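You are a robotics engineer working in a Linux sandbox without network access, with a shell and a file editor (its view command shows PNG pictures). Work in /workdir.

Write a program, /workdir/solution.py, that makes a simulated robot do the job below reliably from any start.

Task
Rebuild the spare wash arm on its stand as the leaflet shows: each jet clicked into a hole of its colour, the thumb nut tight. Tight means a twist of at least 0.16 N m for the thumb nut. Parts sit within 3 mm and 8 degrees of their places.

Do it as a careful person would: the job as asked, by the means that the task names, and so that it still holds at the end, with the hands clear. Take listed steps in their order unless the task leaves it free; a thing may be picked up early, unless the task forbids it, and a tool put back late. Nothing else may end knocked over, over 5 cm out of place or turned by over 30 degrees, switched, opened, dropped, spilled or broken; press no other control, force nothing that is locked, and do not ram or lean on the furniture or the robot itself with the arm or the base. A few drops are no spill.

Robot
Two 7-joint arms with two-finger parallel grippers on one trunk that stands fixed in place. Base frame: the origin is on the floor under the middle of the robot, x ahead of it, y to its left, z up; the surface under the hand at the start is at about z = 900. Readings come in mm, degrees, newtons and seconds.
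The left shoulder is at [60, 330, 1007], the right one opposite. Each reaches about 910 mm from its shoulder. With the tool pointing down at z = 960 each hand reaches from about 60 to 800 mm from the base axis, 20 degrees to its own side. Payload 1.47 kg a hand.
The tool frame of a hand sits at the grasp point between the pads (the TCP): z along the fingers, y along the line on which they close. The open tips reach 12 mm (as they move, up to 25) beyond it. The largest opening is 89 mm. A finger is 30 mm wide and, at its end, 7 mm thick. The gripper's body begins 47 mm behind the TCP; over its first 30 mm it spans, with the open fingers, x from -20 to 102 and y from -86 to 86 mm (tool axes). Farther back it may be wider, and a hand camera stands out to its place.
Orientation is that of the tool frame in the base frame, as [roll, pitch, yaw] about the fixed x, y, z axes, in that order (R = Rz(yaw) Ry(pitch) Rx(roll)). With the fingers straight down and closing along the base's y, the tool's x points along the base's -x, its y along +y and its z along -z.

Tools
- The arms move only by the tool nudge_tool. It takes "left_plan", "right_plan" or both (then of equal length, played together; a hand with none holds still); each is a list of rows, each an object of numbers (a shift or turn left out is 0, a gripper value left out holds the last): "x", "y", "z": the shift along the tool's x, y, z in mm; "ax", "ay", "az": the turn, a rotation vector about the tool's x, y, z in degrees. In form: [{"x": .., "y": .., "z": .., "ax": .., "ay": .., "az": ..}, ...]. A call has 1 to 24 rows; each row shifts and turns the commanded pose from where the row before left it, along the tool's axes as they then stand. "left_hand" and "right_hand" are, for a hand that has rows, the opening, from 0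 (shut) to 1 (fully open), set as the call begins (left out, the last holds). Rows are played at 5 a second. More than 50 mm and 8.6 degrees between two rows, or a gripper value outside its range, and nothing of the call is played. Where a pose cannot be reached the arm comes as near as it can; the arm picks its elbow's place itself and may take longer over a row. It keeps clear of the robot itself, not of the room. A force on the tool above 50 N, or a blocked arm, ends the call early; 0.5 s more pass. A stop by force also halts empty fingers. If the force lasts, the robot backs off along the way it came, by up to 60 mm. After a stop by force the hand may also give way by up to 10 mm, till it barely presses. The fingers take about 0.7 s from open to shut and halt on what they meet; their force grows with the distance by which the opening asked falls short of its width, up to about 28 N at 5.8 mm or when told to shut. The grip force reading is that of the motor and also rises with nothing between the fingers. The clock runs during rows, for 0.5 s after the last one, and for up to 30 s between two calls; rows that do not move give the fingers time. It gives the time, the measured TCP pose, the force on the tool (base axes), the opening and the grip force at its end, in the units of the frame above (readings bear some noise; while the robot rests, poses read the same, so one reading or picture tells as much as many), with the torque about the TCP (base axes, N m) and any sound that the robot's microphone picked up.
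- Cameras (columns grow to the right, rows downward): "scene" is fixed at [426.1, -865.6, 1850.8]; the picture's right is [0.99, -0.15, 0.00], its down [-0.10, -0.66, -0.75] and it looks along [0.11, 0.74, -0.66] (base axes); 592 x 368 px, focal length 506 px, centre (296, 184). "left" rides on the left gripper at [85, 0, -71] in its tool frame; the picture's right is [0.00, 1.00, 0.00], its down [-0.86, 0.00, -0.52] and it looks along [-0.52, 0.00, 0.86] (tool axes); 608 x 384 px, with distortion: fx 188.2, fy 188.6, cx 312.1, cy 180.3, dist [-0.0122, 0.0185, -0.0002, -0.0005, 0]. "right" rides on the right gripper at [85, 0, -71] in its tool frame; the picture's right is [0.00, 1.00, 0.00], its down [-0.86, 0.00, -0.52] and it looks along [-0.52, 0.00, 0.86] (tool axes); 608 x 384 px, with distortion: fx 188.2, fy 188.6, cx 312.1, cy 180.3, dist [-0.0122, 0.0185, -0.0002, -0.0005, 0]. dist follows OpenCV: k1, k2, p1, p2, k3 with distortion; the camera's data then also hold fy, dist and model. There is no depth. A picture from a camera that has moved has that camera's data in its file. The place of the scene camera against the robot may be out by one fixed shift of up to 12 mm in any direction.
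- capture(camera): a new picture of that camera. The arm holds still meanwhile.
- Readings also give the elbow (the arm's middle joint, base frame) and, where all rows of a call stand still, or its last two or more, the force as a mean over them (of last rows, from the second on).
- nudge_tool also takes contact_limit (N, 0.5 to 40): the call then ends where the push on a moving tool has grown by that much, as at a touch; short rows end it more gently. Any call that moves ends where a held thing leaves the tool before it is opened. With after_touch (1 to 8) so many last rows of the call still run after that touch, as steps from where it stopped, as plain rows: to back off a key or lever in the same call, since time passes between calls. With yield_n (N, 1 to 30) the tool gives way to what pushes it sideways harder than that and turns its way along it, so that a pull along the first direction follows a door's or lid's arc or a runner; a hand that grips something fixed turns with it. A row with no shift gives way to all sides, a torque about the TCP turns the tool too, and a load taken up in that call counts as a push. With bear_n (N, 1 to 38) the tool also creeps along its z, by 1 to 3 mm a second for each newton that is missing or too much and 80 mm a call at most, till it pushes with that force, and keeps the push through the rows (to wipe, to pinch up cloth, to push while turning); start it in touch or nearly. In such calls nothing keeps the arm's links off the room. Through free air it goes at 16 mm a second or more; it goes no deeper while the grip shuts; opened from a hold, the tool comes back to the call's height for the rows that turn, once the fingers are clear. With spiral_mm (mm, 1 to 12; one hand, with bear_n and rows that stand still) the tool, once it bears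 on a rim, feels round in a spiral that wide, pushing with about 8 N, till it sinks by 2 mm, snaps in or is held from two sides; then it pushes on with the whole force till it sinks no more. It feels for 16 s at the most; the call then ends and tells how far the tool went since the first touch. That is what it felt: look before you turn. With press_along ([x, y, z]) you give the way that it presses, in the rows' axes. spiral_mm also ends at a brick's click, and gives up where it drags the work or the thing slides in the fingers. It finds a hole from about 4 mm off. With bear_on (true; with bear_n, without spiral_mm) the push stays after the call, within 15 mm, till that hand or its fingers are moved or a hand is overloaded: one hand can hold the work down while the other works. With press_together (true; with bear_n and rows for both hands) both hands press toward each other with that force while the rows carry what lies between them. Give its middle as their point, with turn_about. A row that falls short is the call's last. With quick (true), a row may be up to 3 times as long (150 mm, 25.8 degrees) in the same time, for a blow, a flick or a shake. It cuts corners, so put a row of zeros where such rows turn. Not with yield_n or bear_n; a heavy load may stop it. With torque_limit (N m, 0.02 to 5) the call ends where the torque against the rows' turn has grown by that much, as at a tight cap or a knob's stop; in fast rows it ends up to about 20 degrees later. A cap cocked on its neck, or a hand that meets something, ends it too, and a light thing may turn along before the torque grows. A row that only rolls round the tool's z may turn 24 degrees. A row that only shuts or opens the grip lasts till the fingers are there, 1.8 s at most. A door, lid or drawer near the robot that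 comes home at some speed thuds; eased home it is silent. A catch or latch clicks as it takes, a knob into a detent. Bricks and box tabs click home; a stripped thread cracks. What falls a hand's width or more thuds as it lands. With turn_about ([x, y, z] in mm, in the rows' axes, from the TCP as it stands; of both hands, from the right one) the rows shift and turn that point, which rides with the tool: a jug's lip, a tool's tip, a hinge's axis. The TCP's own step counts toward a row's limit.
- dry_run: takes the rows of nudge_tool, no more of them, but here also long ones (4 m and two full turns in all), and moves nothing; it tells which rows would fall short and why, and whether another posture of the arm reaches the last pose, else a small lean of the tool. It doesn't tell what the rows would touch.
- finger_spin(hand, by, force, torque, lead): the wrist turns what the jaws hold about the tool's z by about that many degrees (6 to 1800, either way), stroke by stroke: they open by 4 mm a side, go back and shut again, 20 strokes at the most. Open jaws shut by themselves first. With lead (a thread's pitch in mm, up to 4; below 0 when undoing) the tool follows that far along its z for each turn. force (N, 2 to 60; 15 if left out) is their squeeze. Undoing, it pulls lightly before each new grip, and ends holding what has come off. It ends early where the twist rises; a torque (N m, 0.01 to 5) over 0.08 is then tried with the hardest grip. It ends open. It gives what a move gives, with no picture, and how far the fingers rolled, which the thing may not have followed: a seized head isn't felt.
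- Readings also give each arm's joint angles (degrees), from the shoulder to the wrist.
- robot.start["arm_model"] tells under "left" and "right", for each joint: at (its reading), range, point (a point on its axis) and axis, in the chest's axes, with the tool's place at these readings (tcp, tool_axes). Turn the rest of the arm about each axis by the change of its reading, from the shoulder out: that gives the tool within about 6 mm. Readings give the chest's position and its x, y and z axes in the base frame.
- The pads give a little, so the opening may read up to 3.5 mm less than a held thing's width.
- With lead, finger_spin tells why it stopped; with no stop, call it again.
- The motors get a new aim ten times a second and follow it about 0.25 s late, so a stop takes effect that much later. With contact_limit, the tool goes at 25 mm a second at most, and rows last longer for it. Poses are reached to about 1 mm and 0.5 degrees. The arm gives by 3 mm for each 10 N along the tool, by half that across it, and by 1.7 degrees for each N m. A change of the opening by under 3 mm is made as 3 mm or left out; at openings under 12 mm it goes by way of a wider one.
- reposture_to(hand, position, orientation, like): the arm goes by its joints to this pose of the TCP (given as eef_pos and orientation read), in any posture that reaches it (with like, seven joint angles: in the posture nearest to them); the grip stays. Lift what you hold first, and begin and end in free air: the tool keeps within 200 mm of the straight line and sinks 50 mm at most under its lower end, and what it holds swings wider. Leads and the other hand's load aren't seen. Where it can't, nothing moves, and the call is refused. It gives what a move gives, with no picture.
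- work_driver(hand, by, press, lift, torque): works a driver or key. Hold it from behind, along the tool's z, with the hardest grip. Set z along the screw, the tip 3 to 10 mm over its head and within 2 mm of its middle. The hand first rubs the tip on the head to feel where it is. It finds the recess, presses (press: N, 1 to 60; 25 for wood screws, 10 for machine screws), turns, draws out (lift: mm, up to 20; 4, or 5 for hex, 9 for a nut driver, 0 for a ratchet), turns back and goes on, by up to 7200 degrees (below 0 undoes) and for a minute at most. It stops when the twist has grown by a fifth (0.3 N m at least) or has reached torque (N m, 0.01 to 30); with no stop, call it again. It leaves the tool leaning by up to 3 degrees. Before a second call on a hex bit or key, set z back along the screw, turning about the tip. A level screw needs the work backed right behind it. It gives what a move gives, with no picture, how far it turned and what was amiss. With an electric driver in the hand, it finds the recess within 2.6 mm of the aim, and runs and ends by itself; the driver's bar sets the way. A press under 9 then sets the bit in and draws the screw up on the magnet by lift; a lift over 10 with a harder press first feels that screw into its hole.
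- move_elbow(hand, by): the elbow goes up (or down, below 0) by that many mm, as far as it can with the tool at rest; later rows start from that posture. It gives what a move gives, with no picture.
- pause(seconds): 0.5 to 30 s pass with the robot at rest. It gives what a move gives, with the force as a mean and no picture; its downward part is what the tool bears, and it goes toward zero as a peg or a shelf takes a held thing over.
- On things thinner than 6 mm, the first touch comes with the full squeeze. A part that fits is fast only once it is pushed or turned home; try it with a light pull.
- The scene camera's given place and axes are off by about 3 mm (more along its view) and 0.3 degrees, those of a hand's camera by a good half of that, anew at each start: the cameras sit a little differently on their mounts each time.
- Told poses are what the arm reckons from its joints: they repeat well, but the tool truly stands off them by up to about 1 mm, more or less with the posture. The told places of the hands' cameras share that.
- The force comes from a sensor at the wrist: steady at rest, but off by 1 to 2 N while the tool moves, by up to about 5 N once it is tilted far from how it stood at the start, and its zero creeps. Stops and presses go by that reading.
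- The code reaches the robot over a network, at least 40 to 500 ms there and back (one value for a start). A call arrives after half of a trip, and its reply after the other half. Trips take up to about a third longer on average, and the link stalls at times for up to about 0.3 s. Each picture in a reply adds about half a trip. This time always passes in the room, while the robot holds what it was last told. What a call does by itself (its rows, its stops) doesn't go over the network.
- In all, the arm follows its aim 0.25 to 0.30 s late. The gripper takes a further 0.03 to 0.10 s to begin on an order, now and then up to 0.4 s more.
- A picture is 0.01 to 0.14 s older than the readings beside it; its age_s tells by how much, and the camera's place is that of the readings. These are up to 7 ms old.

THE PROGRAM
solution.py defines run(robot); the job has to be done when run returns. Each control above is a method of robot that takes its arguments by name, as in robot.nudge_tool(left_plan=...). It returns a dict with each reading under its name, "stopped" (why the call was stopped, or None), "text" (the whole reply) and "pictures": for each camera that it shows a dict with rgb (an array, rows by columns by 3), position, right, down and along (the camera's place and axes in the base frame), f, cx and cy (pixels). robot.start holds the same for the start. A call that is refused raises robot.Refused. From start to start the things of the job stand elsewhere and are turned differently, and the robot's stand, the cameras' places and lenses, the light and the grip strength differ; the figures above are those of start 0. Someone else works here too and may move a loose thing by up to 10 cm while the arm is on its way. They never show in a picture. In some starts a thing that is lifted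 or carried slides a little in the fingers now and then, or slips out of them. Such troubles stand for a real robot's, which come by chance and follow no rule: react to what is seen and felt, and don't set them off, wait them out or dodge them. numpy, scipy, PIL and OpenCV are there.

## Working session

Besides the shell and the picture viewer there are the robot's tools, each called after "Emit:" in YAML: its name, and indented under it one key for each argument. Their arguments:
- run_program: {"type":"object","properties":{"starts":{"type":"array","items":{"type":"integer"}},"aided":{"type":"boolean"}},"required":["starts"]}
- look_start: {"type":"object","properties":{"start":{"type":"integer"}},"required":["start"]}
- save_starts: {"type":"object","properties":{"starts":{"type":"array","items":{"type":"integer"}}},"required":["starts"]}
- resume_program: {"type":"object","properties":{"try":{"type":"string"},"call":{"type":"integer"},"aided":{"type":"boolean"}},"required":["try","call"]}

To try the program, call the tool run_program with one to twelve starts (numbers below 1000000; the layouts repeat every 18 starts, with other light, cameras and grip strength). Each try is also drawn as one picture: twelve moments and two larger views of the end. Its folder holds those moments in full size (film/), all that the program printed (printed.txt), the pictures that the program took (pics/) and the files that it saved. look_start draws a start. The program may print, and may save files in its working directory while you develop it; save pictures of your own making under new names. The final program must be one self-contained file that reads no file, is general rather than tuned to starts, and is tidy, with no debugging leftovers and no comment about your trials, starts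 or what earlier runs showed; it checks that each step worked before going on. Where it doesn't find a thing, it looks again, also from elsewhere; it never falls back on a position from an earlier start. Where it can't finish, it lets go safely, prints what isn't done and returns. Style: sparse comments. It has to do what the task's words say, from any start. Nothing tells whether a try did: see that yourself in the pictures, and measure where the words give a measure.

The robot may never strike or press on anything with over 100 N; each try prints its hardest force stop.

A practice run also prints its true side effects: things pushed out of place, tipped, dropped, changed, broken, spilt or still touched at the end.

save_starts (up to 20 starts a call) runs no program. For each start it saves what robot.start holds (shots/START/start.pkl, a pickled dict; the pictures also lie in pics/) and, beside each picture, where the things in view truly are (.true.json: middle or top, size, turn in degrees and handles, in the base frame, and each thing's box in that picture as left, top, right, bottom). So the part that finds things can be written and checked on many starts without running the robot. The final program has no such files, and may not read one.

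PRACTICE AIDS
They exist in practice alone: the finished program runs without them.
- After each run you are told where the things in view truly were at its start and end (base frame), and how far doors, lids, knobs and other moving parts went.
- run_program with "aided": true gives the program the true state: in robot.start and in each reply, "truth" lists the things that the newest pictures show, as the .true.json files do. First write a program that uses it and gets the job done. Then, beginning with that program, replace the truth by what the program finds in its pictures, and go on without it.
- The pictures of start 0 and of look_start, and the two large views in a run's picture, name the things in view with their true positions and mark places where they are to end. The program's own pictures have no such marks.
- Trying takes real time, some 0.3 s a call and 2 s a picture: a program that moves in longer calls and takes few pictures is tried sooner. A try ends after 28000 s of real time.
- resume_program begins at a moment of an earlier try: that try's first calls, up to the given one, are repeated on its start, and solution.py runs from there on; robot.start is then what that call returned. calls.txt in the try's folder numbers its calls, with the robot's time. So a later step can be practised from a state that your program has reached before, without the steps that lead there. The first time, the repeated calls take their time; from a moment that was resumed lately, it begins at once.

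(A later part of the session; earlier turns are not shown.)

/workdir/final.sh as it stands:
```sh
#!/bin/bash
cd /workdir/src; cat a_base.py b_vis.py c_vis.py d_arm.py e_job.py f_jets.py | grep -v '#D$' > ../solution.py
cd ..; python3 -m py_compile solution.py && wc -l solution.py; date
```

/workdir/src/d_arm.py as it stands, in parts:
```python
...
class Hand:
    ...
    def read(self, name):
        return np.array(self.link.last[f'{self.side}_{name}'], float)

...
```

Emit:
run_program:
  starts: [272,273,274,275,276,277,278,279,280,281,282,283]

```text
start 272: the program ran to its end; ended at 1187 s after 735 calls; force stops 0; side effects: none; picture: runs/055_start272/film.png
truly, at the start (base frame, mm): spindle stand middle [605.0, -41.0, 959.0], turned -97.0 degrees; bearing ring middle [582.0, 91.0, 906.0], turned 179.0 degrees; spare wash arm middle [482.0, 36.0, 913.0], turned -89.0 degrees; hub bush middle [675.0, 200.0, 920.0], turned -90.0 degrees; rinse rose middle [675.0, 278.0, 911.0], turned -90.0 degrees; thumb nut middle [585.0, 280.0, 913.0], turned -90.0 degrees; spray jet middle [608.0, -398.0, 920.0], turned -90.0 degrees; spray jet middle [510.0, -325.0, 909.0], turned 55.0 degrees; spray jet middle [567.0, -253.0, 909.0], turned 73.0 degrees; spray jet middle [653.0, -398.0, 920.0], turned -90.0 degrees; spray jet middle [698.0, -342.0, 920.0], turned -90.0 degrees; spray jet middle [563.0, -398.0, 920.0], turned -90.0 degrees; spray jet middle [698.0, -398.0, 920.0], turned -90.0 degrees; spray jet middle [655.0, -227.0, 909.0], turned 166.0 degrees; hub parts tray middle [630.0, 240.0, 911.0], turned -90.0 degrees
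truly, at the end (base frame, mm): spindle stand middle [606.0, -42.0, 959.0], turned -97.0 degrees; spare wash arm middle [606.0, -42.0, 965.0], turned -62.0 degrees; rinse rose middle [606.0, -41.0, 997.0], turned -76.0 degrees; thumb nut middle [606.0, -41.0, 1014.0], turned -113.0 degrees; spray jet middle [580.0, 7.0, 975.0], turned -58.0 degrees; spray jet middle [651.0, -125.0, 975.0], turned -114.0 degrees; spray jet middle [670.0, -161.0, 975.0], turned -119.0 degrees; spray jet middle [524.0, 113.0, 975.0], turned -63.0 degrees; spray jet middle [561.0, 42.0, 975.0], turned -61.0 degrees; spray jet middle [632.0, -90.0, 975.0], turned -49.0 degrees; spray jet middle [543.0, 77.0, 975.0], turned -60.0 degrees; spray jet middle [689.0, -196.0, 975.0], turned -138.0 degrees; jet tray middle [630.0, -370.0, 910.0], turned -90.0 degrees; sixth-size steel pan middle [570.0, 760.0, 920.0], turned 90.0 degrees; hub parts tray middle [630.0, 240.0, 911.0], turned -90.0 degrees
truly, parts that move: label drawer slides from 0 (shut) to 240 (open) mm: 0 at the start, 0 to 0 on the way, 0 at the end

start 273: the program ran to its end; ended at 943 s after 647 calls; force stops 0; side effects: none; picture: runs/055_start273/film.png
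truly, at the start (base frame, mm): spindle stand middle [642.0, -30.0, 959.0], turned -93.0 degrees; bearing ring middle [613.0, 234.0, 910.0], turned -2.0 degrees; spare wash arm middle [484.0, -33.0, 913.0], turned -84.0 degrees; hub bush middle [678.0, 256.0, 920.0], turned -79.0 degrees; rinse rose middle [664.0, 333.0, 911.0], turned -79.0 degrees; thumb nut middle [575.0, 318.0, 913.0], turned -79.0 degrees; spray jet middle [608.0, -348.0, 920.0], turned -90.0 degrees; spray jet middle [660.0, -261.0, 916.0], turned -96.0 degrees; spray jet middle [630.0, -204.0, 909.0], turned -74.0 degrees; spray jet middle [653.0, -348.0, 920.0], turned -90.0 degrees; spray jet middle [698.0, -292.0, 920.0], turned -90.0 degrees; spray jet middle [563.0, -348.0, 920.0], turned -90.0 degrees; spray jet middle [698.0, -348.0, 920.0], turned -90.0 degrees; spray jet middle [509.0, -328.0, 909.0], turned -171.0 degrees; hub parts tray middle [627.0, 287.0, 911.0], turned -79.0 degrees; label drawer middle [351.0, -100.0, 771.0], slid to 0.0 (shut 0.0, open 240.0)
truly, at the end (base frame, mm): spindle stand middle [583.0, 36.0, 959.0], turned -93.0 degrees; spare wash arm middle [583.0, 37.0, 965.0], turned -61.0 degrees; hub bush middle [583.0, 36.0, 974.0], turned -57.0 degrees; rinse rose middle [583.0, 36.0, 997.0], turned -66.0 degrees; thumb nut middle [583.0, 37.0, 1014.0], turned -104.0 degrees; spray jet middle [557.0, 85.0, 975.0], turned -59.0 degrees; spray jet middle [630.0, -46.0, 975.0], turned -135.0 degrees; spray jet middle [518.0, 154.0, 975.0], turned 180.0 degrees; spray jet middle [498.0, 189.0, 975.0], turned -61.0 degrees; spray jet middle [537.0, 120.0, 975.0], turned -60.0 degrees; spray jet middle [610.0, -12.0, 975.0], turned -61.0 degrees; spray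 jet middle [649.0, -81.0, 975.0], turned -45.0 degrees; spray jet middle [668.0, -116.0, 975.0], turned -136.0 degrees; jet tray middle [630.0, -320.0, 910.0], turned -90.0 degrees; hub parts tray middle [627.0, 287.0, 911.0], turned -79.0 degrees
truly, parts that move: label drawer slides from 0 (shut) to 240 (open) mm: 0 at the start, 0 to 0 on the way, 0 at the end; scoop drawer slides from 0 (shut) to 240 (open) mm: 0 at the start, 0 to 0 on the way, 0 at the end

start 274: the program ran to its end; ended at 1216 s after 761 calls; force stops 0; side effects: none; picture: runs/055_start274/film.png
truly, at the start (base frame, mm): spindle stand middle [587.0, -13.0, 959.0], turned -87.0 degrees; bearing ring middle [535.0, 180.0, 906.0], turned -108.0 degrees; spare wash arm middle [425.0, 51.0, 913.0], turned -90.0 degrees; hub bush middle [626.0, 315.0, 920.0], turned -82.0 degrees; rinse rose middle [616.0, 392.0, 911.0], turned -82.0 degrees; thumb nut middle [527.0, 382.0, 913.0], turned -82.0 degrees; spray jet middle [581.0, -296.0, 921.0], turned -88.0 degrees; spray jet middle [642.0, -173.0, 909.0], turned 30.0 degrees; spray jet middle [486.0, -229.0, 912.0], turned -165.0 degrees; spray jet middle [626.0, -295.0, 921.0], turned -88.0 degrees; spray jet middle [669.0, -237.0, 921.0], turned -88.0 degrees; spray jet middle [536.0, -297.0, 921.0], turned -88.0 degrees; spray jet middle [671.0, -293.0, 921.0], turned -88.0 degrees; spray jet middle [531.0, -161.0, 909.0], turned -144.0 degrees; jet tray middle [602.0, -267.0, 910.0], turned -88.0 degrees; label drawer middle [301.0, -50.0, 771.0], slid to 0.0 (shut 0.0, open 240.0)
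truly, at the end (base frame, mm): spindle stand middle [587.0, -13.0, 959.0], turned -87.0 degrees; bearing ring middle [588.0, -12.0, 946.0], turned -122.0 degrees; spare wash arm middle [588.0, -12.0, 965.0], turned -103.0 degrees; hub bush middle [588.0, -12.0, 974.0], turned -156.0 degrees; rinse rose middle [587.0, -12.0, 997.0], turned -119.0 degrees; thumb nut middle [587.0, -12.0, 1014.0], turned -119.0 degrees; spray jet middle [600.0, 42.0, 975.0], turned -99.0 degrees; spray jet middle [567.0, -105.0, 975.0], turned 29.0 degrees; spray jet middle [558.0, -144.0, 975.0], turned -64.0 degrees; spray jet middle [626.0, 159.0, 975.0], turned -85.0 degrees; spray jet middle [609.0, 81.0, 975.0], turned -115.0 degrees; spray jet middle [576.0, -66.0, 975.0], turned -94.0 degrees; spray jet middle [617.0, 120.0, 975.0], turned -108.0 degrees; spray jet middle [549.0, -183.0, 975.0], turned -175.0 degrees; hub parts tray middle [576.0, 348.0, 911.0], turned -82.0 degrees; jet tray middle [602.0, -267.0, 910.0], turned -88.0 degrees
truly, parts that move: label drawer slides from 0 (shut) to 240 (open) mm: 0 at the start, 0 to 0 on the way, 0 at the end

start 275: the program ran to its end; ended at 904 s after 615 calls; force stops 0; side effects: none; picture: runs/055_start275/film.png
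truly, at the start (base frame, mm): spindle stand middle [592.0, 32.0, 959.0], turned -100.0 degrees; bearing ring middle [541.0, 180.0, 906.0], turned -31.0 degrees; spare wash arm middle [425.0, 26.0, 913.0], turned -97.0 degrees; hub bush middle [648.0, 295.0, 920.0], turned -90.0 degrees; rinse rose middle [648.0, 373.0, 911.0], turned -90.0 degrees; thumb nut middle [558.0, 376.0, 913.0], turned -90.0 degrees; spray jet middle [543.0, -298.0, 921.0], turned -89.0 degrees; spray jet middle [494.0, -212.0, 915.0], turned -103.0 degrees; spray jet middle [587.0, -210.0, 915.0], turned 94.0 degrees; spray jet middle [588.0, -297.0, 921.0], turned -89.0 degrees; spray jet middle [632.0, -240.0, 921.0], turned -89.0 degrees; spray jet middle [498.0, -299.0, 921.0], turned -89.0 degrees; spray jet middle [633.0, -296.0, 921.0], turned -89.0 degrees; spray jet middle [603.0, -161.0, 909.0], turned 62.0 degrees; jet tray middle [565.0, -269.0, 910.0], turned -89.0 degrees
truly, at the end (base frame, mm): spindle stand middle [592.0, 32.0, 959.0], turned -100.0 degrees; spare wash arm middle [592.0, 33.0, 965.0], turned -62.0 degrees; hub bush middle [592.0, 33.0, 974.0], turned -117.0 degrees; rinse rose middle [592.0, 33.0, 997.0], turned -156.0 degrees; thumb nut middle [592.0, 33.0, 1014.0], turned -125.0 degrees; spray jet middle [618.0, -15.0, 975.0], turned -60.0 degrees; spray jet middle [637.0, -50.0, 975.0], turned -93.0 degrees; spray jet middle [656.0, -86.0, 975.0], turned -47.0 degrees; spray jet middle [509.0, 188.0, 975.0], turned -61.0 degrees; spray jet middle [547.0, 117.0, 975.0], turned -75.0 degrees; spray jet middle [566.0, 82.0, 975.0], turned -58.0 degrees; spray jet middle [528.0, 152.0, 975.0], turned -55.0 degrees; spray jet middle [675.0, -121.0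, 975.0], turned -121.0 degrees; jet tray middle [564.0, -269.0, 910.0], turned -89.0 degrees; hub parts tray middle [603.0, 335.0, 911.0], turned -90.0 degrees

start 276: the program ran to its end; ended at 1316 s after 709 calls; force stops 0; side effects: none; picture: runs/055_start276/film.png
truly, at the start (base frame, mm): spindle stand middle [639.0, 51.0, 959.0], turned -94.0 degrees; bearing ring middle [578.0, 186.0, 906.0], turned 46.0 degrees; spare wash arm middle [486.0, 41.0, 913.0], turned -96.0 degrees; hub bush middle [666.0, 313.0, 920.0], turned -85.0 degrees; rinse rose middle [659.0, 390.0, 911.0], turned -85.0 degrees; thumb nut middle [569.0, 384.0, 913.0], turned -85.0 degrees; spray jet middle [605.0, -305.0, 920.0], turned -91.0 degrees; spray jet middle [567.0, -170.0, 909.0], turned 103.0 degrees; spray jet middle [673.0, -140.0, 909.0], turned 163.0 degrees; spray jet middle [650.0, -306.0, 920.0], turned -91.0 degrees; spray jet middle [696.0, -250.0, 920.0], turned -91.0 degrees; spray jet middle [560.0, -304.0, 920.0], turned -91.0 degrees; spray jet middle [695.0, -306.0, 920.0], turned -91.0 degrees; spray jet middle [638.0, -150.0, 909.0], turned 162.0 degrees; jet tray middle [628.0, -277.0, 910.0], turned -91.0 degrees
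truly, at the end (base frame, mm): spindle stand middle [640.0, 51.0, 959.0], turned -94.0 degrees; bearing ring middle [641.0, 52.0, 946.0], turned 34.0 degrees; spare wash arm middle [640.0, 51.0, 965.0], turned -62.0 degrees; hub bush middle [641.0, 51.0, 974.0], turned -111.0 degrees; rinse rose middle [640.0, 51.0, 997.0], turned -73.0 degrees; thumb nut middle [640.0, 51.0, 1014.0], turned -108.0 degrees; spray jet middle [615.0, 100.0, 975.0], turned -62.0 degrees; spray jet middle [685.0, -33.0, 975.0], turned -121.0 degrees; spray jet middle [703.0, -69.0, 975.0], turned -135.0 degrees; spray jet middle [559.0, 206.0, 975.0], turned -63.0 degrees; spray jet middle [596.0, 135.0, 975.0], turned -62.0 degrees; spray jet middle [666.0, 2.0, 975.0], turned -65.0 degrees; spray jet middle [578.0, 170.0, 975.0], turned -62.0 degrees; spray jet middle [722.0, -104.0, 975.0], turned -73.0 degrees; hub parts tray middle [618.0, 348.0, 911.0], turned -85.0 degrees; jet tray middle [628.0, -277.0, 910.0], turned -91.0 degrees

start 277: the program ran to its end; ended at 1018 s after 690 calls; force stops 0; side effects: none; picture: runs/055_start277/film.png
truly, at the start (base frame, mm): spindle stand middle [585.0, 36.0, 959.0], turned -94.0 degrees; bearing ring middle [561.0, 161.0, 906.0], turned -97.0 degrees; spare wash arm middle [452.0, 33.0, 913.0], turned -90.0 degrees; hub bush middle [607.0, 304.0, 920.0], turned -95.0 degrees; rinse rose middle [615.0, 382.0, 911.0], turned -95.0 degrees; thumb nut middle [525.0, 392.0, 913.0], turned -95.0 degrees; spray jet middle [557.0, -296.0, 920.0], turned -96.0 degrees; spray jet middle [579.0, -205.0, 917.0], turned -73.0 degrees; spray jet middle [596.0, -181.0, 909.0], turned -104.0 degrees; spray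 jet middle [602.0, -300.0, 920.0], turned -96.0 degrees; spray jet middle [652.0, -249.0, 920.0], turned -96.0 degrees; spray jet middle [512.0, -291.0, 920.0], turned -96.0 degrees; spray jet middle [646.0, -305.0, 920.0], turned -96.0 degrees; spray jet middle [471.0, -242.0, 912.0], turned 147.0 degrees; jet tray middle [582.0, -270.0, 910.0], turned -96.0 degrees
truly, at the end (base frame, mm): spindle stand middle [585.0, 36.0, 959.0], turned -94.0 degrees; spare wash arm middle [586.0, 37.0, 965.0], turned -61.0 degrees; hub bush middle [586.0, 37.0, 974.0], turned -129.0 degrees; rinse rose middle [586.0, 37.0, 997.0], turned -160.0 degrees; thumb nut middle [585.0, 37.0, 1014.0], turned -124.0 degrees; spray jet middle [613.0, -11.0, 975.0], turned -70.0 degrees; spray jet middle [539.0, 120.0, 975.0], turned -163.0 degrees; spray jet middle [652.0, -81.0, 975.0], turned -105.0 degrees; spray jet middle [500.0, 190.0, 975.0], turned -67.0 degrees; spray jet middle [559.0, 85.0, 975.0], turned -77.0 degrees; spray jet middle [632.0, -46.0, 975.0], turned -69.0 degrees; spray jet middle [520.0, 155.0, 975.0], turned -66.0 degrees; spray jet middle [671.0, -116.0, 975.0], turned -61.0 degrees; hub parts tray middle [566.0, 348.0, 911.0], turned -95.0 degrees; jet tray middle [582.0, -269.0, 910.0], turned -96.0 degrees
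truly, parts that move: label drawer slides from 0 (shut) to 240 (open) mm: 0 at the start, 0 to 0 on the way, 0 at the end
Fetching the wash arm again, as a part slipped out of the fingers.

start 278: the program ran to its end; ended at 1150 s after 637 calls; force stops 0; side effects: none; picture: runs/055_start278/film.png
truly, at the start (base frame, mm): spindle stand middle [591.0, 23.0, 959.0], turned -93.0 degrees; bearing ring middle [569.0, 166.0, 906.0], turned -145.0 degrees; spare wash arm middle [440.0, 16.0, 913.0], turned -90.0 degrees; hub bush middle [655.0, 285.0, 920.0], turned -87.0 degrees; rinse rose middle [651.0, 363.0, 911.0], turned -87.0 degrees; thumb nut middle [561.0, 360.0, 913.0], turned -87.0 degrees; spray jet middle [558.0, -298.0, 920.0], turned -90.0 degrees; spray jet middle [614.0, -166.0, 909.0], turned -92.0 degrees; spray jet middle [485.0, -129.0, 909.0], turned 128.0 degrees; spray jet middle [603.0, -298.0, 920.0], turned -90.0 degrees; spray jet middle [648.0, -242.0, 920.0], turned -90.0 degrees; spray jet middle [513.0, -298.0, 920.0], turned -90.0 degrees; spray jet middle [648.0, -298.0, 920.0], turned -90.0 degrees; spray jet middle [559.0, -179.0, 909.0], turned 113.0 degrees; jet tray middle [580.0, -270.0, 910.0], turned -90.0 degrees; hub parts tray middle [608.0, 323.0, 911.0], turned -87.0 degrees
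truly, at the end (base frame, mm): spindle stand middle [591.0, 23.0, 959.0], turned -93.0 degrees; spare wash arm middle [591.0, 24.0, 965.0], turned -61.0 degrees; hub bush middle [591.0, 24.0, 974.0], turned -113.0 degrees; rinse rose middle [591.0, 24.0, 997.0], turned -75.0 degrees; thumb nut middle [591.0, 24.0, 1014.0], turned -115.0 degrees; spray jet middle [565.0, 72.0, 975.0], turned -59.0 degrees; spray jet middle [637.0, -59.0, 975.0], turned -121.0 degrees; spray jet middle [657.0, -94.0, 975.0], turned 155.0 degrees; spray jet middle [507.0, 177.0, 975.0], turned -62.0 degrees; spray jet middle [545.0, 107.0, 975.0], turned -75.0 degrees; spray jet middle [618.0, -24.0, 975.0], turned -61.0 degrees; spray jet middle [526.0, 142.0, 975.0], turned -62.0 degrees; spray jet middle [676.0, -129.0, 975.0], turned -100.0 degrees; hub parts tray middle [608.0, 323.0, 911.0], turned -87.0 degrees; jet tray middle [580.0, -270.0, 910.0], turned -90.0 degrees

start 279: the program ran to its end; ended at 1039 s after 663 calls; force stops 0; side effects: none; picture: runs/055_start279/film.png
truly, at the start (base frame, mm): spindle stand middle [647.0, 41.0, 959.0], turned -90.0 degrees; bearing ring middle [618.0, 190.0, 906.0], turned -152.0 degrees; spare wash arm middle [526.0, 168.0, 913.0], turned -90.0 degrees; hub bush middle [744.0, 295.0, 920.0], turned -95.0 degrees; rinse rose middle [751.0, 373.0, 911.0], turned -95.0 degrees; thumb nut middle [661.0, 382.0, 913.0], turned -95.0 degrees; spray jet middle [658.0, -298.0, 921.0], turned -90.0 degrees; spray jet middle [703.0, -242.0, 921.0], turned -90.0 degrees; spray jet middle [586.0, -187.0, 909.0], turned -62.0 degrees; spray jet middle [703.0, -298.0, 921.0], turned -90.0 degrees; spray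 jet middle [748.0, -242.0, 921.0], turned -90.0 degrees; spray jet middle [613.0, -298.0, 921.0], turned -90.0 degrees; spray jet middle [748.0, -298.0, 921.0], turned -90.0 degrees; spray jet middle [643.0, -188.0, 909.0], turned -32.0 degrees
truly, at the end (base frame, mm): spindle stand middle [647.0, 41.0, 959.0], turned -90.0 degrees; bearing ring middle [648.0, 42.0, 946.0], turned -163.0 degrees; spare wash arm middle [647.0, 42.0, 965.0], turned -68.0 degrees; hub bush middle [647.0, 41.0, 974.0], turned -120.0 degrees; rinse rose middle [647.0, 41.0, 997.0], turned -66.0 degrees; thumb nut middle [647.0, 42.0, 1014.0], turned -126.0 degrees; spray jet middle [668.0, -9.0, 975.0], turned -69.0 degrees; spray jet middle [626.0, 92.0, 975.0], turned -79.0 degrees; spray jet middle [699.0, -83.0, 975.0], turned -122.0 degrees; spray jet middle [581.0, 203.0, 975.0], turned -68.0 degrees; spray jet middle [611.0, 129.0, 975.0], turned -65.0 degrees; spray jet middle [684.0, -46.0, 975.0], turned -70.0 degrees; spray jet middle [596.0, 166.0, 975.0], turned -68.0 degrees; spray jet middle [714.0, -120.0, 975.0], turned -37.0 degrees
truly, parts that move: label drawer slides from 0 (shut) to 240 (open) mm: 0 at the start, 0 to 0 on the way, 0 at the end

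start 280: the program ran to its end; ended at 1095 s after 736 calls; force stops 0; side effects: none; picture: runs/055_start280/film.png
truly, at the start (base frame, mm): spindle stand middle [640.0, 80.0, 959.0], turned -90.0 degrees; bearing ring middle [624.0, 258.0, 906.0], turned 101.0 degrees; spare wash arm middle [478.0, 92.0, 913.0], turned -85.0 degrees; hub bush middle [659.0, 357.0, 920.0], turned -89.0 degrees; rinse rose middle [658.0, 435.0, 911.0], turned -89.0 degrees; thumb nut middle [568.0, 435.0, 913.0], turned -89.0 degrees; spray jet middle [619.0, -255.0, 920.0], turned -87.0 degrees; spray jet middle [627.0, -135.0, 909.0], turned 12.0 degrees; spray jet middle [574.0, -144.0, 909.0], turned 128.0 degrees; spray jet middle [664.0, -253.0, 920.0], turned -87.0 degrees; spray jet middle [706.0, -195.0, 920.0], turned -87.0 degrees; spray jet middle [574.0, -257.0, 920.0], turned -87.0 degrees; spray jet middle [709.0, -251.0, 920.0], turned -87.0 degrees; spray jet middle [519.0, -156.0, 909.0], turned -165.0 degrees; label drawer middle [351.0, 0.0, 771.0], slid to 0.0 (shut 0.0, open 240.0)
truly, at the end (base frame, mm): spindle stand middle [641.0, 80.0, 959.0], turned -90.0 degrees; bearing ring middle [641.0, 81.0, 946.0], turned 80.0 degrees; spare wash arm middle [641.0, 81.0, 965.0], turned -71.0 degrees; hub bush middle [641.0, 81.0, 974.0], turned -124.0 degrees; rinse rose middle [641.0, 81.0, 997.0], turned -154.0 degrees; thumb nut middle [641.0, 81.0, 1014.0], turned -118.0 degrees; spray jet middle [623.0, 133.0, 975.0], turned -82.0 degrees; spray jet middle [672.0, -9.0, 975.0], turned -124.0 degrees; spray jet middle [685.0, -47.0, 975.0], turned -126.0 degrees; spray jet middle [584.0, 246.0, 975.0], turned -52.0 degrees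; spray jet middle [610.0, 170.0, 975.0], turned -82.0 degrees; spray jet middle [597.0, 208.0, 975.0], turned -68.0 degrees; spray jet middle [698.0, -85.0, 975.0], turned -35.0 degrees; hub parts tray middle [613.0, 396.0, 911.0], turned -89.0 degrees
truly, parts that move: label drawer slides from 0 (shut) to 240 (open) mm: 0 at the start, 0 to 0 on the way, 0 at the end

start 281: the program ran to its end; ended at 413 s after 264 calls; force stops 0; side effects: none; picture: runs/055_start281/film.png
truly, at the start (base frame, mm): spindle stand middle [569.0, 2.0, 959.0], turned -176.0 degrees; bearing ring middle [541.0, 186.0, 906.0], turned 47.0 degrees; spare wash arm middle [433.0, 150.0, 913.0], turned -93.0 degrees; hub bush middle [648.0, 316.0, 920.0], turned -79.0 degrees; rinse rose middle [633.0, 392.0, 911.0], turned -79.0 degrees; thumb nut middle [545.0, 377.0, 913.0], turned -79.0 degrees; spray jet middle [555.0, -298.0, 920.0], turned -92.0 degrees; spray jet middle [602.0, -244.0, 920.0], turned -92.0 degrees; spray jet middle [467.0, -247.0, 914.0], turned 173.0 degrees; spray jet middle [600.0, -300.0, 920.0], turned -92.0 degrees; spray jet middle [647.0, -245.0, 920.0], turned -92.0 degrees; spray jet middle [510.0, -296.0, 920.0], turned -92.0 degrees; spray jet middle [645.0, -301.0, 920.0], turned -92.0 degrees; spray jet middle [492.0, -127.0, 909.0], turned -163.0 degrees; jet tray middle [579.0, -271.0, 910.0], turned -92.0 degrees
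truly, at the end (base frame, mm): spindle stand middle [569.0, 2.0, 959.0], turned -176.0 degrees; bearing ring middle [569.0, 2.0, 946.0], turned 33.0 degrees; spare wash arm middle [570.0, 2.0, 965.0], turned -78.0 degrees; rinse rose middle [570.0, 2.0, 997.0], turned -73.0 degrees; thumb nut middle [575.0, 2.0, 1022.0], turned -104.0 degrees; spray jet middle [555.0, -298.0, 920.0], turned -92.0 degrees; spray jet middle [602.0, -244.0, 920.0], turned -92.0 degrees; spray jet middle [467.0, -247.0, 914.0], turned 173.0 degrees; spray jet middle [600.0, -300.0, 920.0], turned -92.0 degrees; spray jet middle [647.0, -245.0, 920.0], turned -92.0 degrees; spray jet middle [510.0, -296.0, 920.0], turned -92.0 degrees; spray jet middle [645.0, -301.0, 920.0], turned -92.0 degrees; spray jet middle [492.0, -127.0, 909.0], turned -163.0 degrees; hub parts tray middle [596.0, 346.0, 911.0], turned -79.0 degrees; jet tray middle [579.0, -271.0, 910.0], turned -92.0 degrees
Fetching the thumb nut again, as the thumb nut has come off.
Stopped, as the thumb nut is not found. Not done: thumb nut, red jet, yellow jet, blue jet, blue jet, blue jet, blue jet, yellow jet, red jet.

start 282: the program ran to its end; ended at 955 s after 703 calls; force stops 0; side effects: none; picture: runs/055_start282/film.png
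truly, at the start (base frame, mm): spindle stand middle [587.0, 55.0, 959.0], turned 75.0 degrees; bearing ring middle [596.0, 198.0, 906.0], turned -104.0 degrees; spare wash arm middle [436.0, 21.0, 913.0], turned 86.0 degrees; hub bush middle [640.0, 304.0, 920.0], turned -93.0 degrees; rinse rose middle [644.0, 382.0, 911.0], turned -93.0 degrees; thumb nut middle [554.0, 388.0, 913.0], turned -93.0 degrees; spray jet middle [552.0, -299.0, 921.0], turned -87.0 degrees; spray jet middle [609.0, -126.0, 909.0], turned -128.0 degrees; spray jet middle [557.0, -131.0, 909.0], turned 98.0 degrees; spray jet middle [597.0, -297.0, 921.0], turned -87.0 degrees; spray jet middle [640.0, -239.0, 921.0], turned -87.0 degrees; spray jet middle [507.0, -301.0, 921.0], turned -87.0 degrees; spray jet middle [642.0, -295.0, 921.0], turned -87.0 degrees; spray jet middle [599.0, -184.0, 909.0], turned 56.0 degrees; jet tray middle [573.0, -270.0, 910.0], turned -87.0 degrees; hub parts tray middle [597.0, 346.0, 911.0], turned -93.0 degrees
truly, at the end (base frame, mm): spindle stand middle [587.0, 55.0, 959.0], turned 75.0 degrees; spare wash arm middle [588.0, 54.0, 965.0], turned 120.0 degrees; hub bush middle [588.0, 54.0, 974.0], turned -118.0 degrees; rinse rose middle [588.0, 54.0, 997.0], turned -157.0 degrees; thumb nut middle [587.0, 54.0, 1014.0], turned -122.0 degrees; spray jet middle [615.0, 6.0, 975.0], turned -59.0 degrees; spray jet middle [635.0, -28.0, 975.0], turned -91.0 degrees; spray jet middle [656.0, -63.0, 975.0], turned -118.0 degrees; spray jet middle [500.0, 205.0, 975.0], turned -58.0 degrees; spray jet middle [540.0, 136.0, 975.0], turned -73.0 degrees; spray jet middle [560.0, 101.0, 975.0], turned -55.0 degrees; spray jet middle [520.0, 171.0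, 975.0], turned -57.0 degrees; spray jet middle [676.0, -98.0, 975.0], turned 168.0 degrees; hub parts tray middle [597.0, 346.0, 911.0], turned -93.0 degrees; jet tray middle [574.0, -270.0, 910.0], turned -87.0 degrees

start 283: the program ran to its end; ended at 1231 s after 844 calls; force stops 0; side effects: none; picture: runs/055_start283/film.png
truly, at the start (base frame, mm): spindle stand middle [635.0, 24.0, 959.0], turned -86.0 degrees; bearing ring middle [595.0, 171.0, 906.0], turned -44.0 degrees; spare wash arm middle [476.0, 36.0, 913.0], turned -103.0 degrees; hub bush middle [679.0, 314.0, 920.0], turned -85.0 degrees; rinse rose middle [673.0, 392.0, 911.0], turned -85.0 degrees; thumb nut middle [583.0, 386.0, 913.0], turned -85.0 degrees; spray jet middle [608.0, -298.0, 921.0], turned -90.0 degrees; spray jet middle [646.0, -185.0, 909.0], turned 167.0 degrees; spray jet middle [671.0, -146.0, 909.0], turned -146.0 degrees; spray jet middle [653.0, -298.0, 921.0], turned -90.0 degrees; spray jet middle [698.0, -242.0, 921.0], turned -90.0 degrees; spray jet middle [563.0, -298.0, 921.0], turned -90.0 degrees; spray jet middle [698.0, -298.0, 921.0], turned -90.0 degrees; spray jet middle [607.0, -137.0, 909.0], turned -164.0 degrees; jet tray middle [630.0, -270.0, 910.0], turned -90.0 degrees
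truly, at the end (base frame, mm): spindle stand middle [636.0, 24.0, 959.0], turned -86.0 degrees; spare wash arm middle [636.0, 24.0, 965.0], turned -63.0 degrees; hub bush middle [636.0, 24.0, 974.0], turned -114.0 degrees; rinse rose middle [636.0, 24.0, 997.0], turned -167.0 degrees; thumb nut middle [636.0, 25.0, 1014.0], turned -112.0 degrees; spray jet middle [611.0, 73.0, 975.0], turned -59.0 degrees; spray jet middle [680.0, -60.0, 975.0], turned -153.0 degrees; spray jet middle [698.0, -96.0, 975.0], turned 102.0 degrees; spray jet middle [716.0, -131.0, 975.0], turned -64.0 degrees; spray jet middle [592.0, 109.0, 975.0], turned -76.0 degrees; spray jet middle [661.0, -25.0, 975.0], turned -64.0 degrees; spray jet middle [574.0, 144.0, 975.0], turned -63.0 degrees; spray jet middle [556.0, 180.0, 975.0], turned -166.0 degrees; hub parts tray middle [630.0, 350.0, 911.0], turned -85.0 degrees; jet tray middle [630.0, -270.0, 910.0], turned -90.0 degrees
```

View /workdir/runs/055_start281/film.png

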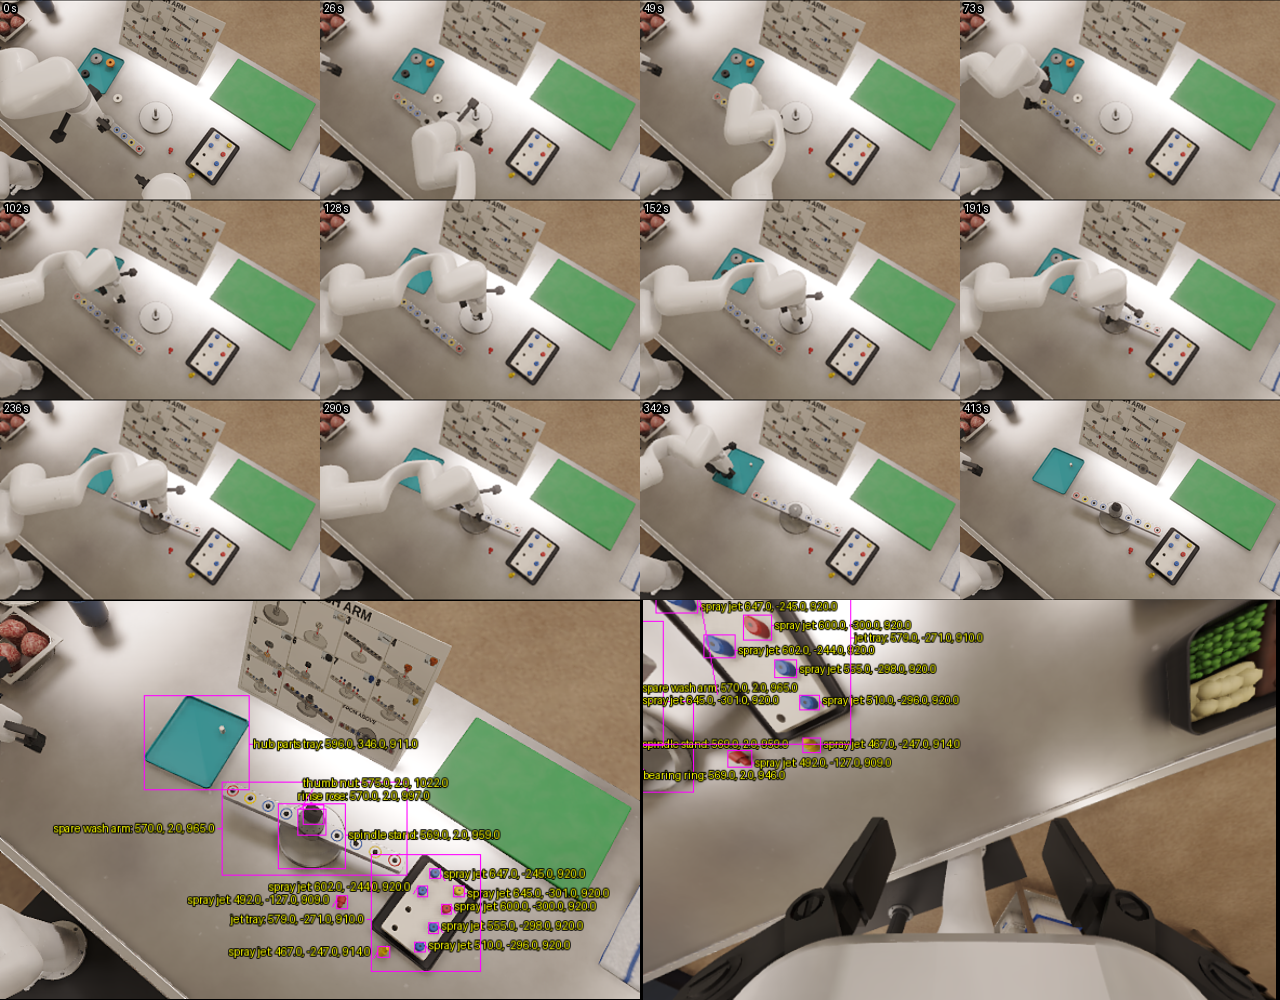

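```bash
cd /workdir; sed -n '165,245p' runs/055_start281/calls.txt | tr '\n' ';'; ls runs/055_start281/pics | grep png | tr '\n' ' '; ls runs/055_start281/film
```

```text
165 275.8 s nudge_tool;166 278.4 s nudge_tool;167 279.6 s nudge_tool;168 280.9 s pause;169 281.1 s capture;170 282.3 s nudge_tool;171 283.4 s nudge_tool;172 284.4 s nudge_tool;173 285.4 s nudge_tool;174 286.4 s nudge_tool;175 287.4 s nudge_tool;176 289.4 s nudge_tool;177 290.4 s nudge_tool;178 292.1 s nudge_tool;179 293.2 s nudge_tool;180 295.1 s nudge_tool;181 296.1 s nudge_tool;182 297.0 s nudge_tool;183 298.1 s nudge_tool;184 299.1 s nudge_tool;185 300.2 s nudge_tool;186 301.2 s nudge_tool;187 302.2 s nudge_tool;188 304.4 s nudge_tool;189 305.5 s nudge_tool;190 307.4 s nudge_tool;191 308.5 s nudge_tool;192 309.5 s nudge_tool;193 310.5 s nudge_tool;194 311.6 s nudge_tool;195 312.6 s nudge_tool;196 313.5 s nudge_tool;197 314.6 s nudge_tool;198 316.3 s nudge_tool;199 317.4 s nudge_tool;200 318.6 s nudge_tool;201 319.6 s nudge_tool;202 321.1 s nudge_tool;203 322.1 s nudge_tool;204 323.8 s nudge_tool;205 324.8 s nudge_tool;206 326.6 s nudge_tool;207 327.6 s nudge_tool;208 328.6 s nudge_tool;209 329.6 s nudge_tool;210 330.6 s nudge_tool;211 332.2 s nudge_tool;212 333.4 s nudge_tool;213 336.1 s nudge_tool;214 337.2 s nudge_tool;215 338.5 s pause;216 338.8 s capture;217 340.4 s nudge_tool;218 342.2 s nudge_tool;219 343.2 s nudge_tool;220 345.1 s nudge_tool;221 346.6 s nudge_tool;222 347.9 s nudge_tool;223 350.6 s nudge_tool;224 351.8 s pause;225 352.1 s capture;226 353.3 s nudge_tool;227 354.5 s nudge_tool;228 355.5 s nudge_tool;229 356.5 s nudge_tool;230 357.5 s nudge_tool;231 358.5 s nudge_tool;232 359.6 s nudge_tool;233 361.1 s nudge_tool;234 363.2 s nudge_tool;235 365.3 s nudge_tool;236 368.9 s nudge_tool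;237 369.9 s nudge_tool;238 370.9 s nudge_tool;239 372.9 s nudge_tool;240 374.9 s nudge_tool;241 376.0 s nudge_tool;242 377.1 s nudge_tool;243 381.3 s nudge_tool;244 382.5 s pause;245 382.8 s capture;000_left.png 000_right.png 000_scene.png 009_left.png 013_left.png 018_right.png 021_right.png 029_right.png 033_right.png 037_right.png 047_left.png 051_left.png 055_left.png 059_left.png 064_left.png 074_left.png 115_left.png 123_left.png 146_left.png 155_left.png 189_left.png 202_left.png 252_left.png 262_left.png 284_left.png 287_left.png 290_left.png 293_left.png 296_left.png 300_left.png 303_left.png 00_0s.png
01_26s.png
02_49s.png
03_73s.png
04_102s.png
05_128s.png
06_152s.png
07_191s.png
08_236s.png
09_290s.png
10_342s.png
11_413s.png
```

```bash
cd /workdir && cat > solution.py <<'E'
def run(robot):
    s = robot.start
    print(s['stopped'], s['t'], [s['left_' + k] for k in ('eef_pos', 'orientation', 'contact_force', 'ft_torque', 'opening', 'joint angles')])
    for t in robot.capture(camera='left')['truth']:
        if 'nut' in t['name'] or 'stand' in t['name']: print(t)
E
cp solution.py dev/peek.py
```

```text
(no output)
```

Emit:
resume_program:
  try: "055_start281"
  call: 233
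  aided: true

```text
start 281: the program ran to its end; ended at 362 s after 1 calls; force stops 0; side effects: wa nut is still touched; picture: runs/056_start281/film.png
truly, at the start (base frame, mm): spindle stand middle [569.0, 2.0, 959.0], turned -176.0 degrees; bearing ring middle [541.0, 186.0, 906.0], turned 47.0 degrees; spare wash arm middle [433.0, 150.0, 913.0], turned -93.0 degrees; hub bush middle [648.0, 316.0, 920.0], turned -79.0 degrees; rinse rose middle [633.0, 392.0, 911.0], turned -79.0 degrees; thumb nut middle [545.0, 377.0, 913.0], turned -79.0 degrees; spray jet middle [555.0, -298.0, 920.0], turned -92.0 degrees; spray jet middle [602.0, -244.0, 920.0], turned -92.0 degrees; spray jet middle [467.0, -247.0, 914.0], turned 173.0 degrees; spray jet middle [600.0, -300.0, 920.0], turned -92.0 degrees; spray jet middle [647.0, -245.0, 920.0], turned -92.0 degrees; spray jet middle [510.0, -296.0, 920.0], turned -92.0 degrees; spray jet middle [645.0, -301.0, 920.0], turned -92.0 degrees; spray jet middle [492.0, -127.0, 909.0], turned -163.0 degrees; jet tray middle [579.0, -271.0, 910.0], turned -92.0 degrees
truly, at the end (base frame, mm): spindle stand middle [569.0, 2.0, 959.0], turned -176.0 degrees; bearing ring middle [570.0, 2.0, 946.0], turned 33.0 degrees; spare wash arm middle [570.0, 2.0, 965.0], turned -78.0 degrees; rinse rose middle [569.0, 3.0, 997.0], turned -74.0 degrees; thumb nut middle [569.0, 3.0, 1026.0], turned -116.0 degrees; spray jet middle [555.0, -298.0, 920.0], turned -92.0 degrees; spray jet middle [602.0, -244.0, 920.0], turned -92.0 degrees; spray jet middle [467.0, -247.0, 914.0], turned 173.0 degrees; spray jet middle [600.0, -300.0, 920.0], turned -92.0 degrees; spray jet middle [647.0, -245.0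, 920.0], turned -92.0 degrees; spray jet middle [510.0, -296.0, 920.0], turned -92.0 degrees; spray jet middle [645.0, -301.0, 920.0], turned -92.0 degrees; spray jet middle [492.0, -127.0, 909.0], turned -163.0 degrees; jet tray middle [579.0, -271.0, 910.0], turned -92.0 degrees; wash arm leaflet middle [872.0, 165.0, 1033.0], turned -85.0 degrees; hub parts tray middle [596.0, 346.0, 911.0], turned -79.0 degrees
stopped in row 3 (left hand): the force on the tool changed by as much as was asked; the commanded pose now lies on the row's line, as far along as the tool got 361.1 [[570.3, 2.2, 1044.5], [-179.8, -0.4, -32.6], [1.5, -1.9, -0.4], [0.02, -0.05, -0.01], 33.6, [14.9, 29.3, 27.0, 67.5, -13.2, 85.6, 7.2]]
{'name': 'spindle stand', 'centre': [569.0, 2.0, 959.0], 'size': [138.0, 139.0, 119.0], 'yaw': -176.0, 'tilt': 0, 'foot_top_z': [900.0, 1019.0]}
{'name': 'thumb nut', 'centre': [569.0, 3.0, 1026.0], 'size': [34.0, 34.0, 18.0], 'yaw': -116.0, 'tilt': 0, 'foot_top_z': [1017.0, 1035.0]}
```

Emit:
resume_program:
  try: "055_start281"
  call: 234
  aided: true

```text
start 281: the program ran to its end; ended at 364 s after 1 calls; force stops 0; side effects: wa nut is still touched; picture: runs/057_start281/film.png
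truly, at the start (base frame, mm): spindle stand middle [569.0, 2.0, 959.0], turned -176.0 degrees; bearing ring middle [541.0, 186.0, 906.0], turned 47.0 degrees; spare wash arm middle [433.0, 150.0, 913.0], turned -93.0 degrees; hub bush middle [648.0, 316.0, 920.0], turned -79.0 degrees; rinse rose middle [633.0, 392.0, 911.0], turned -79.0 degrees; thumb nut middle [545.0, 377.0, 913.0], turned -79.0 degrees; spray jet middle [555.0, -298.0, 920.0], turned -92.0 degrees; spray jet middle [602.0, -244.0, 920.0], turned -92.0 degrees; spray jet middle [467.0, -247.0, 914.0], turned 173.0 degrees; spray jet middle [600.0, -300.0, 920.0], turned -92.0 degrees; spray jet middle [647.0, -245.0, 920.0], turned -92.0 degrees; spray jet middle [510.0, -296.0, 920.0], turned -92.0 degrees; spray jet middle [645.0, -301.0, 920.0], turned -92.0 degrees; spray jet middle [492.0, -127.0, 909.0], turned -163.0 degrees; jet tray middle [579.0, -271.0, 910.0], turned -92.0 degrees
truly, at the end (base frame, mm): spindle stand middle [569.0, 2.0, 959.0], turned -176.0 degrees; bearing ring middle [570.0, 2.0, 946.0], turned 33.0 degrees; spare wash arm middle [570.0, 2.0, 965.0], turned -78.0 degrees; rinse rose middle [569.0, 3.0, 997.0], turned -74.0 degrees; thumb nut middle [571.0, 2.0, 1027.0], turned 82.0 degrees; spray jet middle [555.0, -298.0, 920.0], turned -92.0 degrees; spray jet middle [602.0, -244.0, 920.0], turned -92.0 degrees; spray jet middle [467.0, -247.0, 914.0], turned 173.0 degrees; spray jet middle [600.0, -300.0, 920.0], turned -92.0 degrees; spray jet middle [647.0, -245.0, 920.0], turned -92.0 degrees; spray jet middle [510.0, -296.0, 920.0], turned -92.0 degrees; spray jet middle [645.0, -301.0, 920.0], turned -92.0 degrees; spray jet middle [492.0,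 -127.0, 909.0], turned -163.0 degrees; jet tray middle [579.0, -271.0, 910.0], turned -92.0 degrees; wash arm leaflet middle [872.0, 165.0, 1033.0], turned -85.0 degrees; hub parts tray middle [596.0, 346.0, 911.0], turned -79.0 degrees
None 363.2 [[569.6, 2.5, 1046.2], [179.9, 0.1, 166.1], [-2.6, -1.0, 2.7], [0.03, 0.09, 0.01], 33.6, [0.8, 36.4, 52.7, 65.8, -28.3, 90.1, -146.5]]
{'name': 'spindle stand', 'centre': [569.0, 2.0, 959.0], 'size': [138.0, 139.0, 119.0], 'yaw': -176.0, 'tilt': 0, 'foot_top_z': [900.0, 1019.0]}
{'name': 'thumb nut', 'centre': [571.0, 2.0, 1027.0], 'size': [34.0, 34.0, 18.0], 'yaw': 82.0, 'tilt': 1, 'foot_top_z': [1017.0, 1036.0]}
```

Emit:
resume_program:
  try: "055_start281"
  call: 235
  aided: true

```text
start 281: the program ran to its end; ended at 366 s after 1 calls; force stops 0; side effects: none; picture: runs/058_start281/film.png
truly, at the start (base frame, mm): spindle stand middle [569.0, 2.0, 959.0], turned -176.0 degrees; bearing ring middle [541.0, 186.0, 906.0], turned 47.0 degrees; spare wash arm middle [433.0, 150.0, 913.0], turned -93.0 degrees; hub bush middle [648.0, 316.0, 920.0], turned -79.0 degrees; rinse rose middle [633.0, 392.0, 911.0], turned -79.0 degrees; thumb nut middle [545.0, 377.0, 913.0], turned -79.0 degrees; spray jet middle [555.0, -298.0, 920.0], turned -92.0 degrees; spray jet middle [602.0, -244.0, 920.0], turned -92.0 degrees; spray jet middle [467.0, -247.0, 914.0], turned 173.0 degrees; spray jet middle [600.0, -300.0, 920.0], turned -92.0 degrees; spray jet middle [647.0, -245.0, 920.0], turned -92.0 degrees; spray jet middle [510.0, -296.0, 920.0], turned -92.0 degrees; spray jet middle [645.0, -301.0, 920.0], turned -92.0 degrees; spray jet middle [492.0, -127.0, 909.0], turned -163.0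 degrees; jet tray middle [579.0, -271.0, 910.0], turned -92.0 degrees
truly, at the end (base frame, mm): spindle stand middle [569.0, 2.0, 959.0], turned -176.0 degrees; bearing ring middle [570.0, 2.0, 946.0], turned 33.0 degrees; spare wash arm middle [570.0, 2.0, 965.0], turned -78.0 degrees; rinse rose middle [569.0, 3.0, 997.0], turned -74.0 degrees; thumb nut middle [561.0, 4.0, 1022.0], turned 88.0 degrees; spray jet middle [555.0, -298.0, 920.0], turned -92.0 degrees; spray jet middle [602.0, -244.0, 920.0], turned -92.0 degrees; spray jet middle [467.0, -247.0, 914.0], turned 173.0 degrees; spray jet middle [600.0, -300.0, 920.0], turned -92.0 degrees; spray jet middle [647.0, -245.0, 920.0], turned -92.0 degrees; spray jet middle [510.0, -296.0, 920.0], turned -92.0 degrees; spray jet middle [645.0, -301.0, 920.0], turned -92.0 degrees; spray jet middle [492.0, -127.0, 909.0], turned -163.0 degrees; jet tray middle [579.0, -271.0, 910.0], turned -92.0 degrees; wash arm leaflet middle [872.0, 165.0, 1033.0], turned -85.0 degrees; hub parts tray middle [596.0, 346.0, 911.0], turned -79.0 degrees
None 365.3 [[569.6, 2.6, 1046.2], [179.9, 0.1, 165.9], [-0.1, -0.3, 0.0], [0.04, -0.02, 0.0], 43.6, [0.9, 36.4, 52.7, 65.8, -28.3, 90.1, -146.7]]
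{'name': 'spindle stand', 'centre': [569.0, 2.0, 959.0], 'size': [138.0, 139.0, 119.0], 'yaw': -176.0, 'tilt': 0, 'foot_top_z': [900.0, 1019.0]}
{'name': 'thumb nut', 'centre': [561.0, 4.0, 1022.0], 'size': [34.0, 34.0, 18.0], 'yaw': 88.0, 'tilt': 44, 'foot_top_z': [1001.0, 1043.0]}
```

```bash
cd /workdir && ./final.sh; cat > dev/nut1.py <<'E'
import glob,re,numpy as np
for log in sorted(glob.glob('/workdir/runs/0[1-5]*/log.txt')):
    L=open(log).read().split('\n')
    for i,l in enumerate(L):
        if 'lowered thumb nut' in l: print(log[14:-8],l.split('nut')[1],'|',' '.join(L[i+1].split()[2:])[:70])
E
python3 dev/nut1.py | sort -k3 -n | awk 'NR<=8 || NR%8==0 || NR>=80' | cut -c1-150
```

```text
2123 solution.py
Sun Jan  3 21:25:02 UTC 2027
016_start0  113.8 [ 0.5 -0.2 0.6] | stroke 161 161 None [-0. 0. 0.] [-3.4 -0.7 0.5]
016_start0  118.6 [-0.3 0.2 0.3] | > nudge_tool stopped in row 3 (left hand): it sank and bears again, or
016_start1  114.1 [ 0.3 -0.5 0.1] | stroke 144 144 None [0.1 0.1 0. ] [-1.6 0.8 -2.5]
016_start4  113.7 [0.3 0. 0. ] | stroke 161 161 None [-0. 0.2 0. ] [-6. 3.4 1.1]
016_start4  118.0 [0.4 0.3 0. ] | > nudge_tool stopped in row 3 (left hand): it sank and bears again, or
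016_start5  113.8 [-0.2 -0.2 0.7] | stroke 161 161 None [-0. -0. 0.] [-3.1 -0.7 0.1]
016_start5  117.9 [ 0.4 -0.3 0.1] | > nudge_tool stopped in row 3 (left hand): it sank and bears again, or
016_start7  114.01 [ 0.8 -0.9 0.4] | stroke 161 161 None [0.1 0. 0. ] [ 0. -0.5 0.1]
028_start137  True 113.7 [ 0.1 -0.2 0. ] | stroke 161 161 None [0. 0. 0.] [-3.2 -0.6 0. ]
043_start13  True 113.8 [ 0.7 0.5 -0.3] | stroke 72 72 None [0.1 0. 0. ] [-3.4 -2.1 -0.6]
017_start25  True 113.9 [-0.2 0.3 0.1] | stroke 161 161 None [-0. -0. 0.] [-0.8 0.2 -0.5]
043_start12  True 113.9 [-0.7 -0.1 0.6] | stroke 72 72 None [-0.1 -0.3 0.1] [-3.6 -2.8 0. ]
018_start5  True 114.0 [0.2 0. 0.4] | stroke 161 161 None [0.1 0.2 0. ] [-8.3 3.5 0.3]
046_start265  True 114.01 [-0.3 0.2 -0.4] | stroke 80 80 None [-0.1 -0.1 0. ] [-2.3 -1.8 -0.8]
042_start4  True 114.1 [0.1 0.2 0.6] | stroke 161 161 None [-0. 0. -0.] [0.1 0.7 0.1]
040_start255  True 114.19 [ 0.7 -0.9 0.7] | stroke 64 64 None [ 0.2 -0.2 0. ] [ 2. -0.9 -0.5]
046_start264  True 114.2 [ 0.8 -0.1 0.4] | stroke 161 161 None [-0.1 0.1 0. ] [-2.1 0.5 -0.7]
046_start268  True 114.2 [-0.3 -0.1 -0.4] | stroke 161 161 None [ 0. -0. 0.] [-7.4 2.9 0.6]
018_start36  True 114.21 [ 0.6 -0.2 -0.1] | stroke 161 161 None [-0. 0.2 0. ] [-2.1 -0.3 -0.1]
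018_start11  True 114.3 [0.3 0. 0.5] | stroke 161 161 None [-0.1 -0. 0. ] [-0.9 1. 0.1]
028_start144  True 114.3 [-0.2 0.2 0.1] | stroke 88 88 None [-0.1 -0.1 0. ] [ 1.8 0.5 -0.7]
046_start266  True 114.3 [-0.3 -0.8 0.9] | stroke 161 161 None [ 0.3 -0.1 0. ] [ 1.4 -3.5 0.3]
018_start16  True 114.4 [ 0. -0.5 -0.1] | stroke 161 161 None [0.2 0. 0. ] [-4.3 0.2 0.3]
054_start266  True 114.4 [-0.6 -0.1 0.8] | stroke 161 161 None [-0. -0.1 0. ] [-5.3 2.8 0.4]
028_start140  True 114.7 [-0.8 -0.1 -1.5] | stroke 161 161 None [ 0. -0. 0.] [-0.3 -0.4 -0.4]
028_start152  True 114.8 [ 0.2 -0.2 -0.4] | stroke 161 161 None [-0.1 0. 0. ] [ 0. 0.2 -0.1]
043_start10  True 115.6 [-0.2 0.3 -0.8] | stroke 56 56 None [-0.1 0.1 -0. ] [-1.4 1.1 0.6]
042_start8  True 116.5 [-0.6 0.2 -1.2] | stroke 88 88 None [ 0.1 0. -0. ] [-0.3 -0.1 0.8]
043_start16  True 116.61 [-0.6 0.1 0.2] | stroke 161 161 None [0. 0. 0.] [ 0. -0.1 -0.2]
044_start1  True 116.9 [ 0.2 -1.1 -0.2] | stroke 161 161 None [0.1 0.1 0. ] [-2.8 -1.2 0. ]
028_start153  True 117.29 [1.4 0.3 0.6] | > nudge_tool stopped in row 3 (left hand): it sank and bears again, or
042_start2  True 117.71 [-0.2 -0.1 -0.6] | > nudge_tool stopped in row 3 (left hand): it sank and bears again, or
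017_start20  True 117.8 [ 0.8 -0.8 0.1] | > nudge_tool stopped in row 3 (left hand): it sank and bears again, or
018_start36  True 118.1 [ 1.1 -0.2 -0.4] | > nudge_tool stopped in row 3 (left hand): it sank and bears again, or
033_start214  True 118.49 [ 0.6 0.1 -0.2] | > nudge_tool stopped in row 3 (left hand): it sank and bears again, or
045_start14  True 119.1 [-0.3 0.4 0. ] | > nudge_tool stopped in row 3 (left hand): it sank and bears again, or
```

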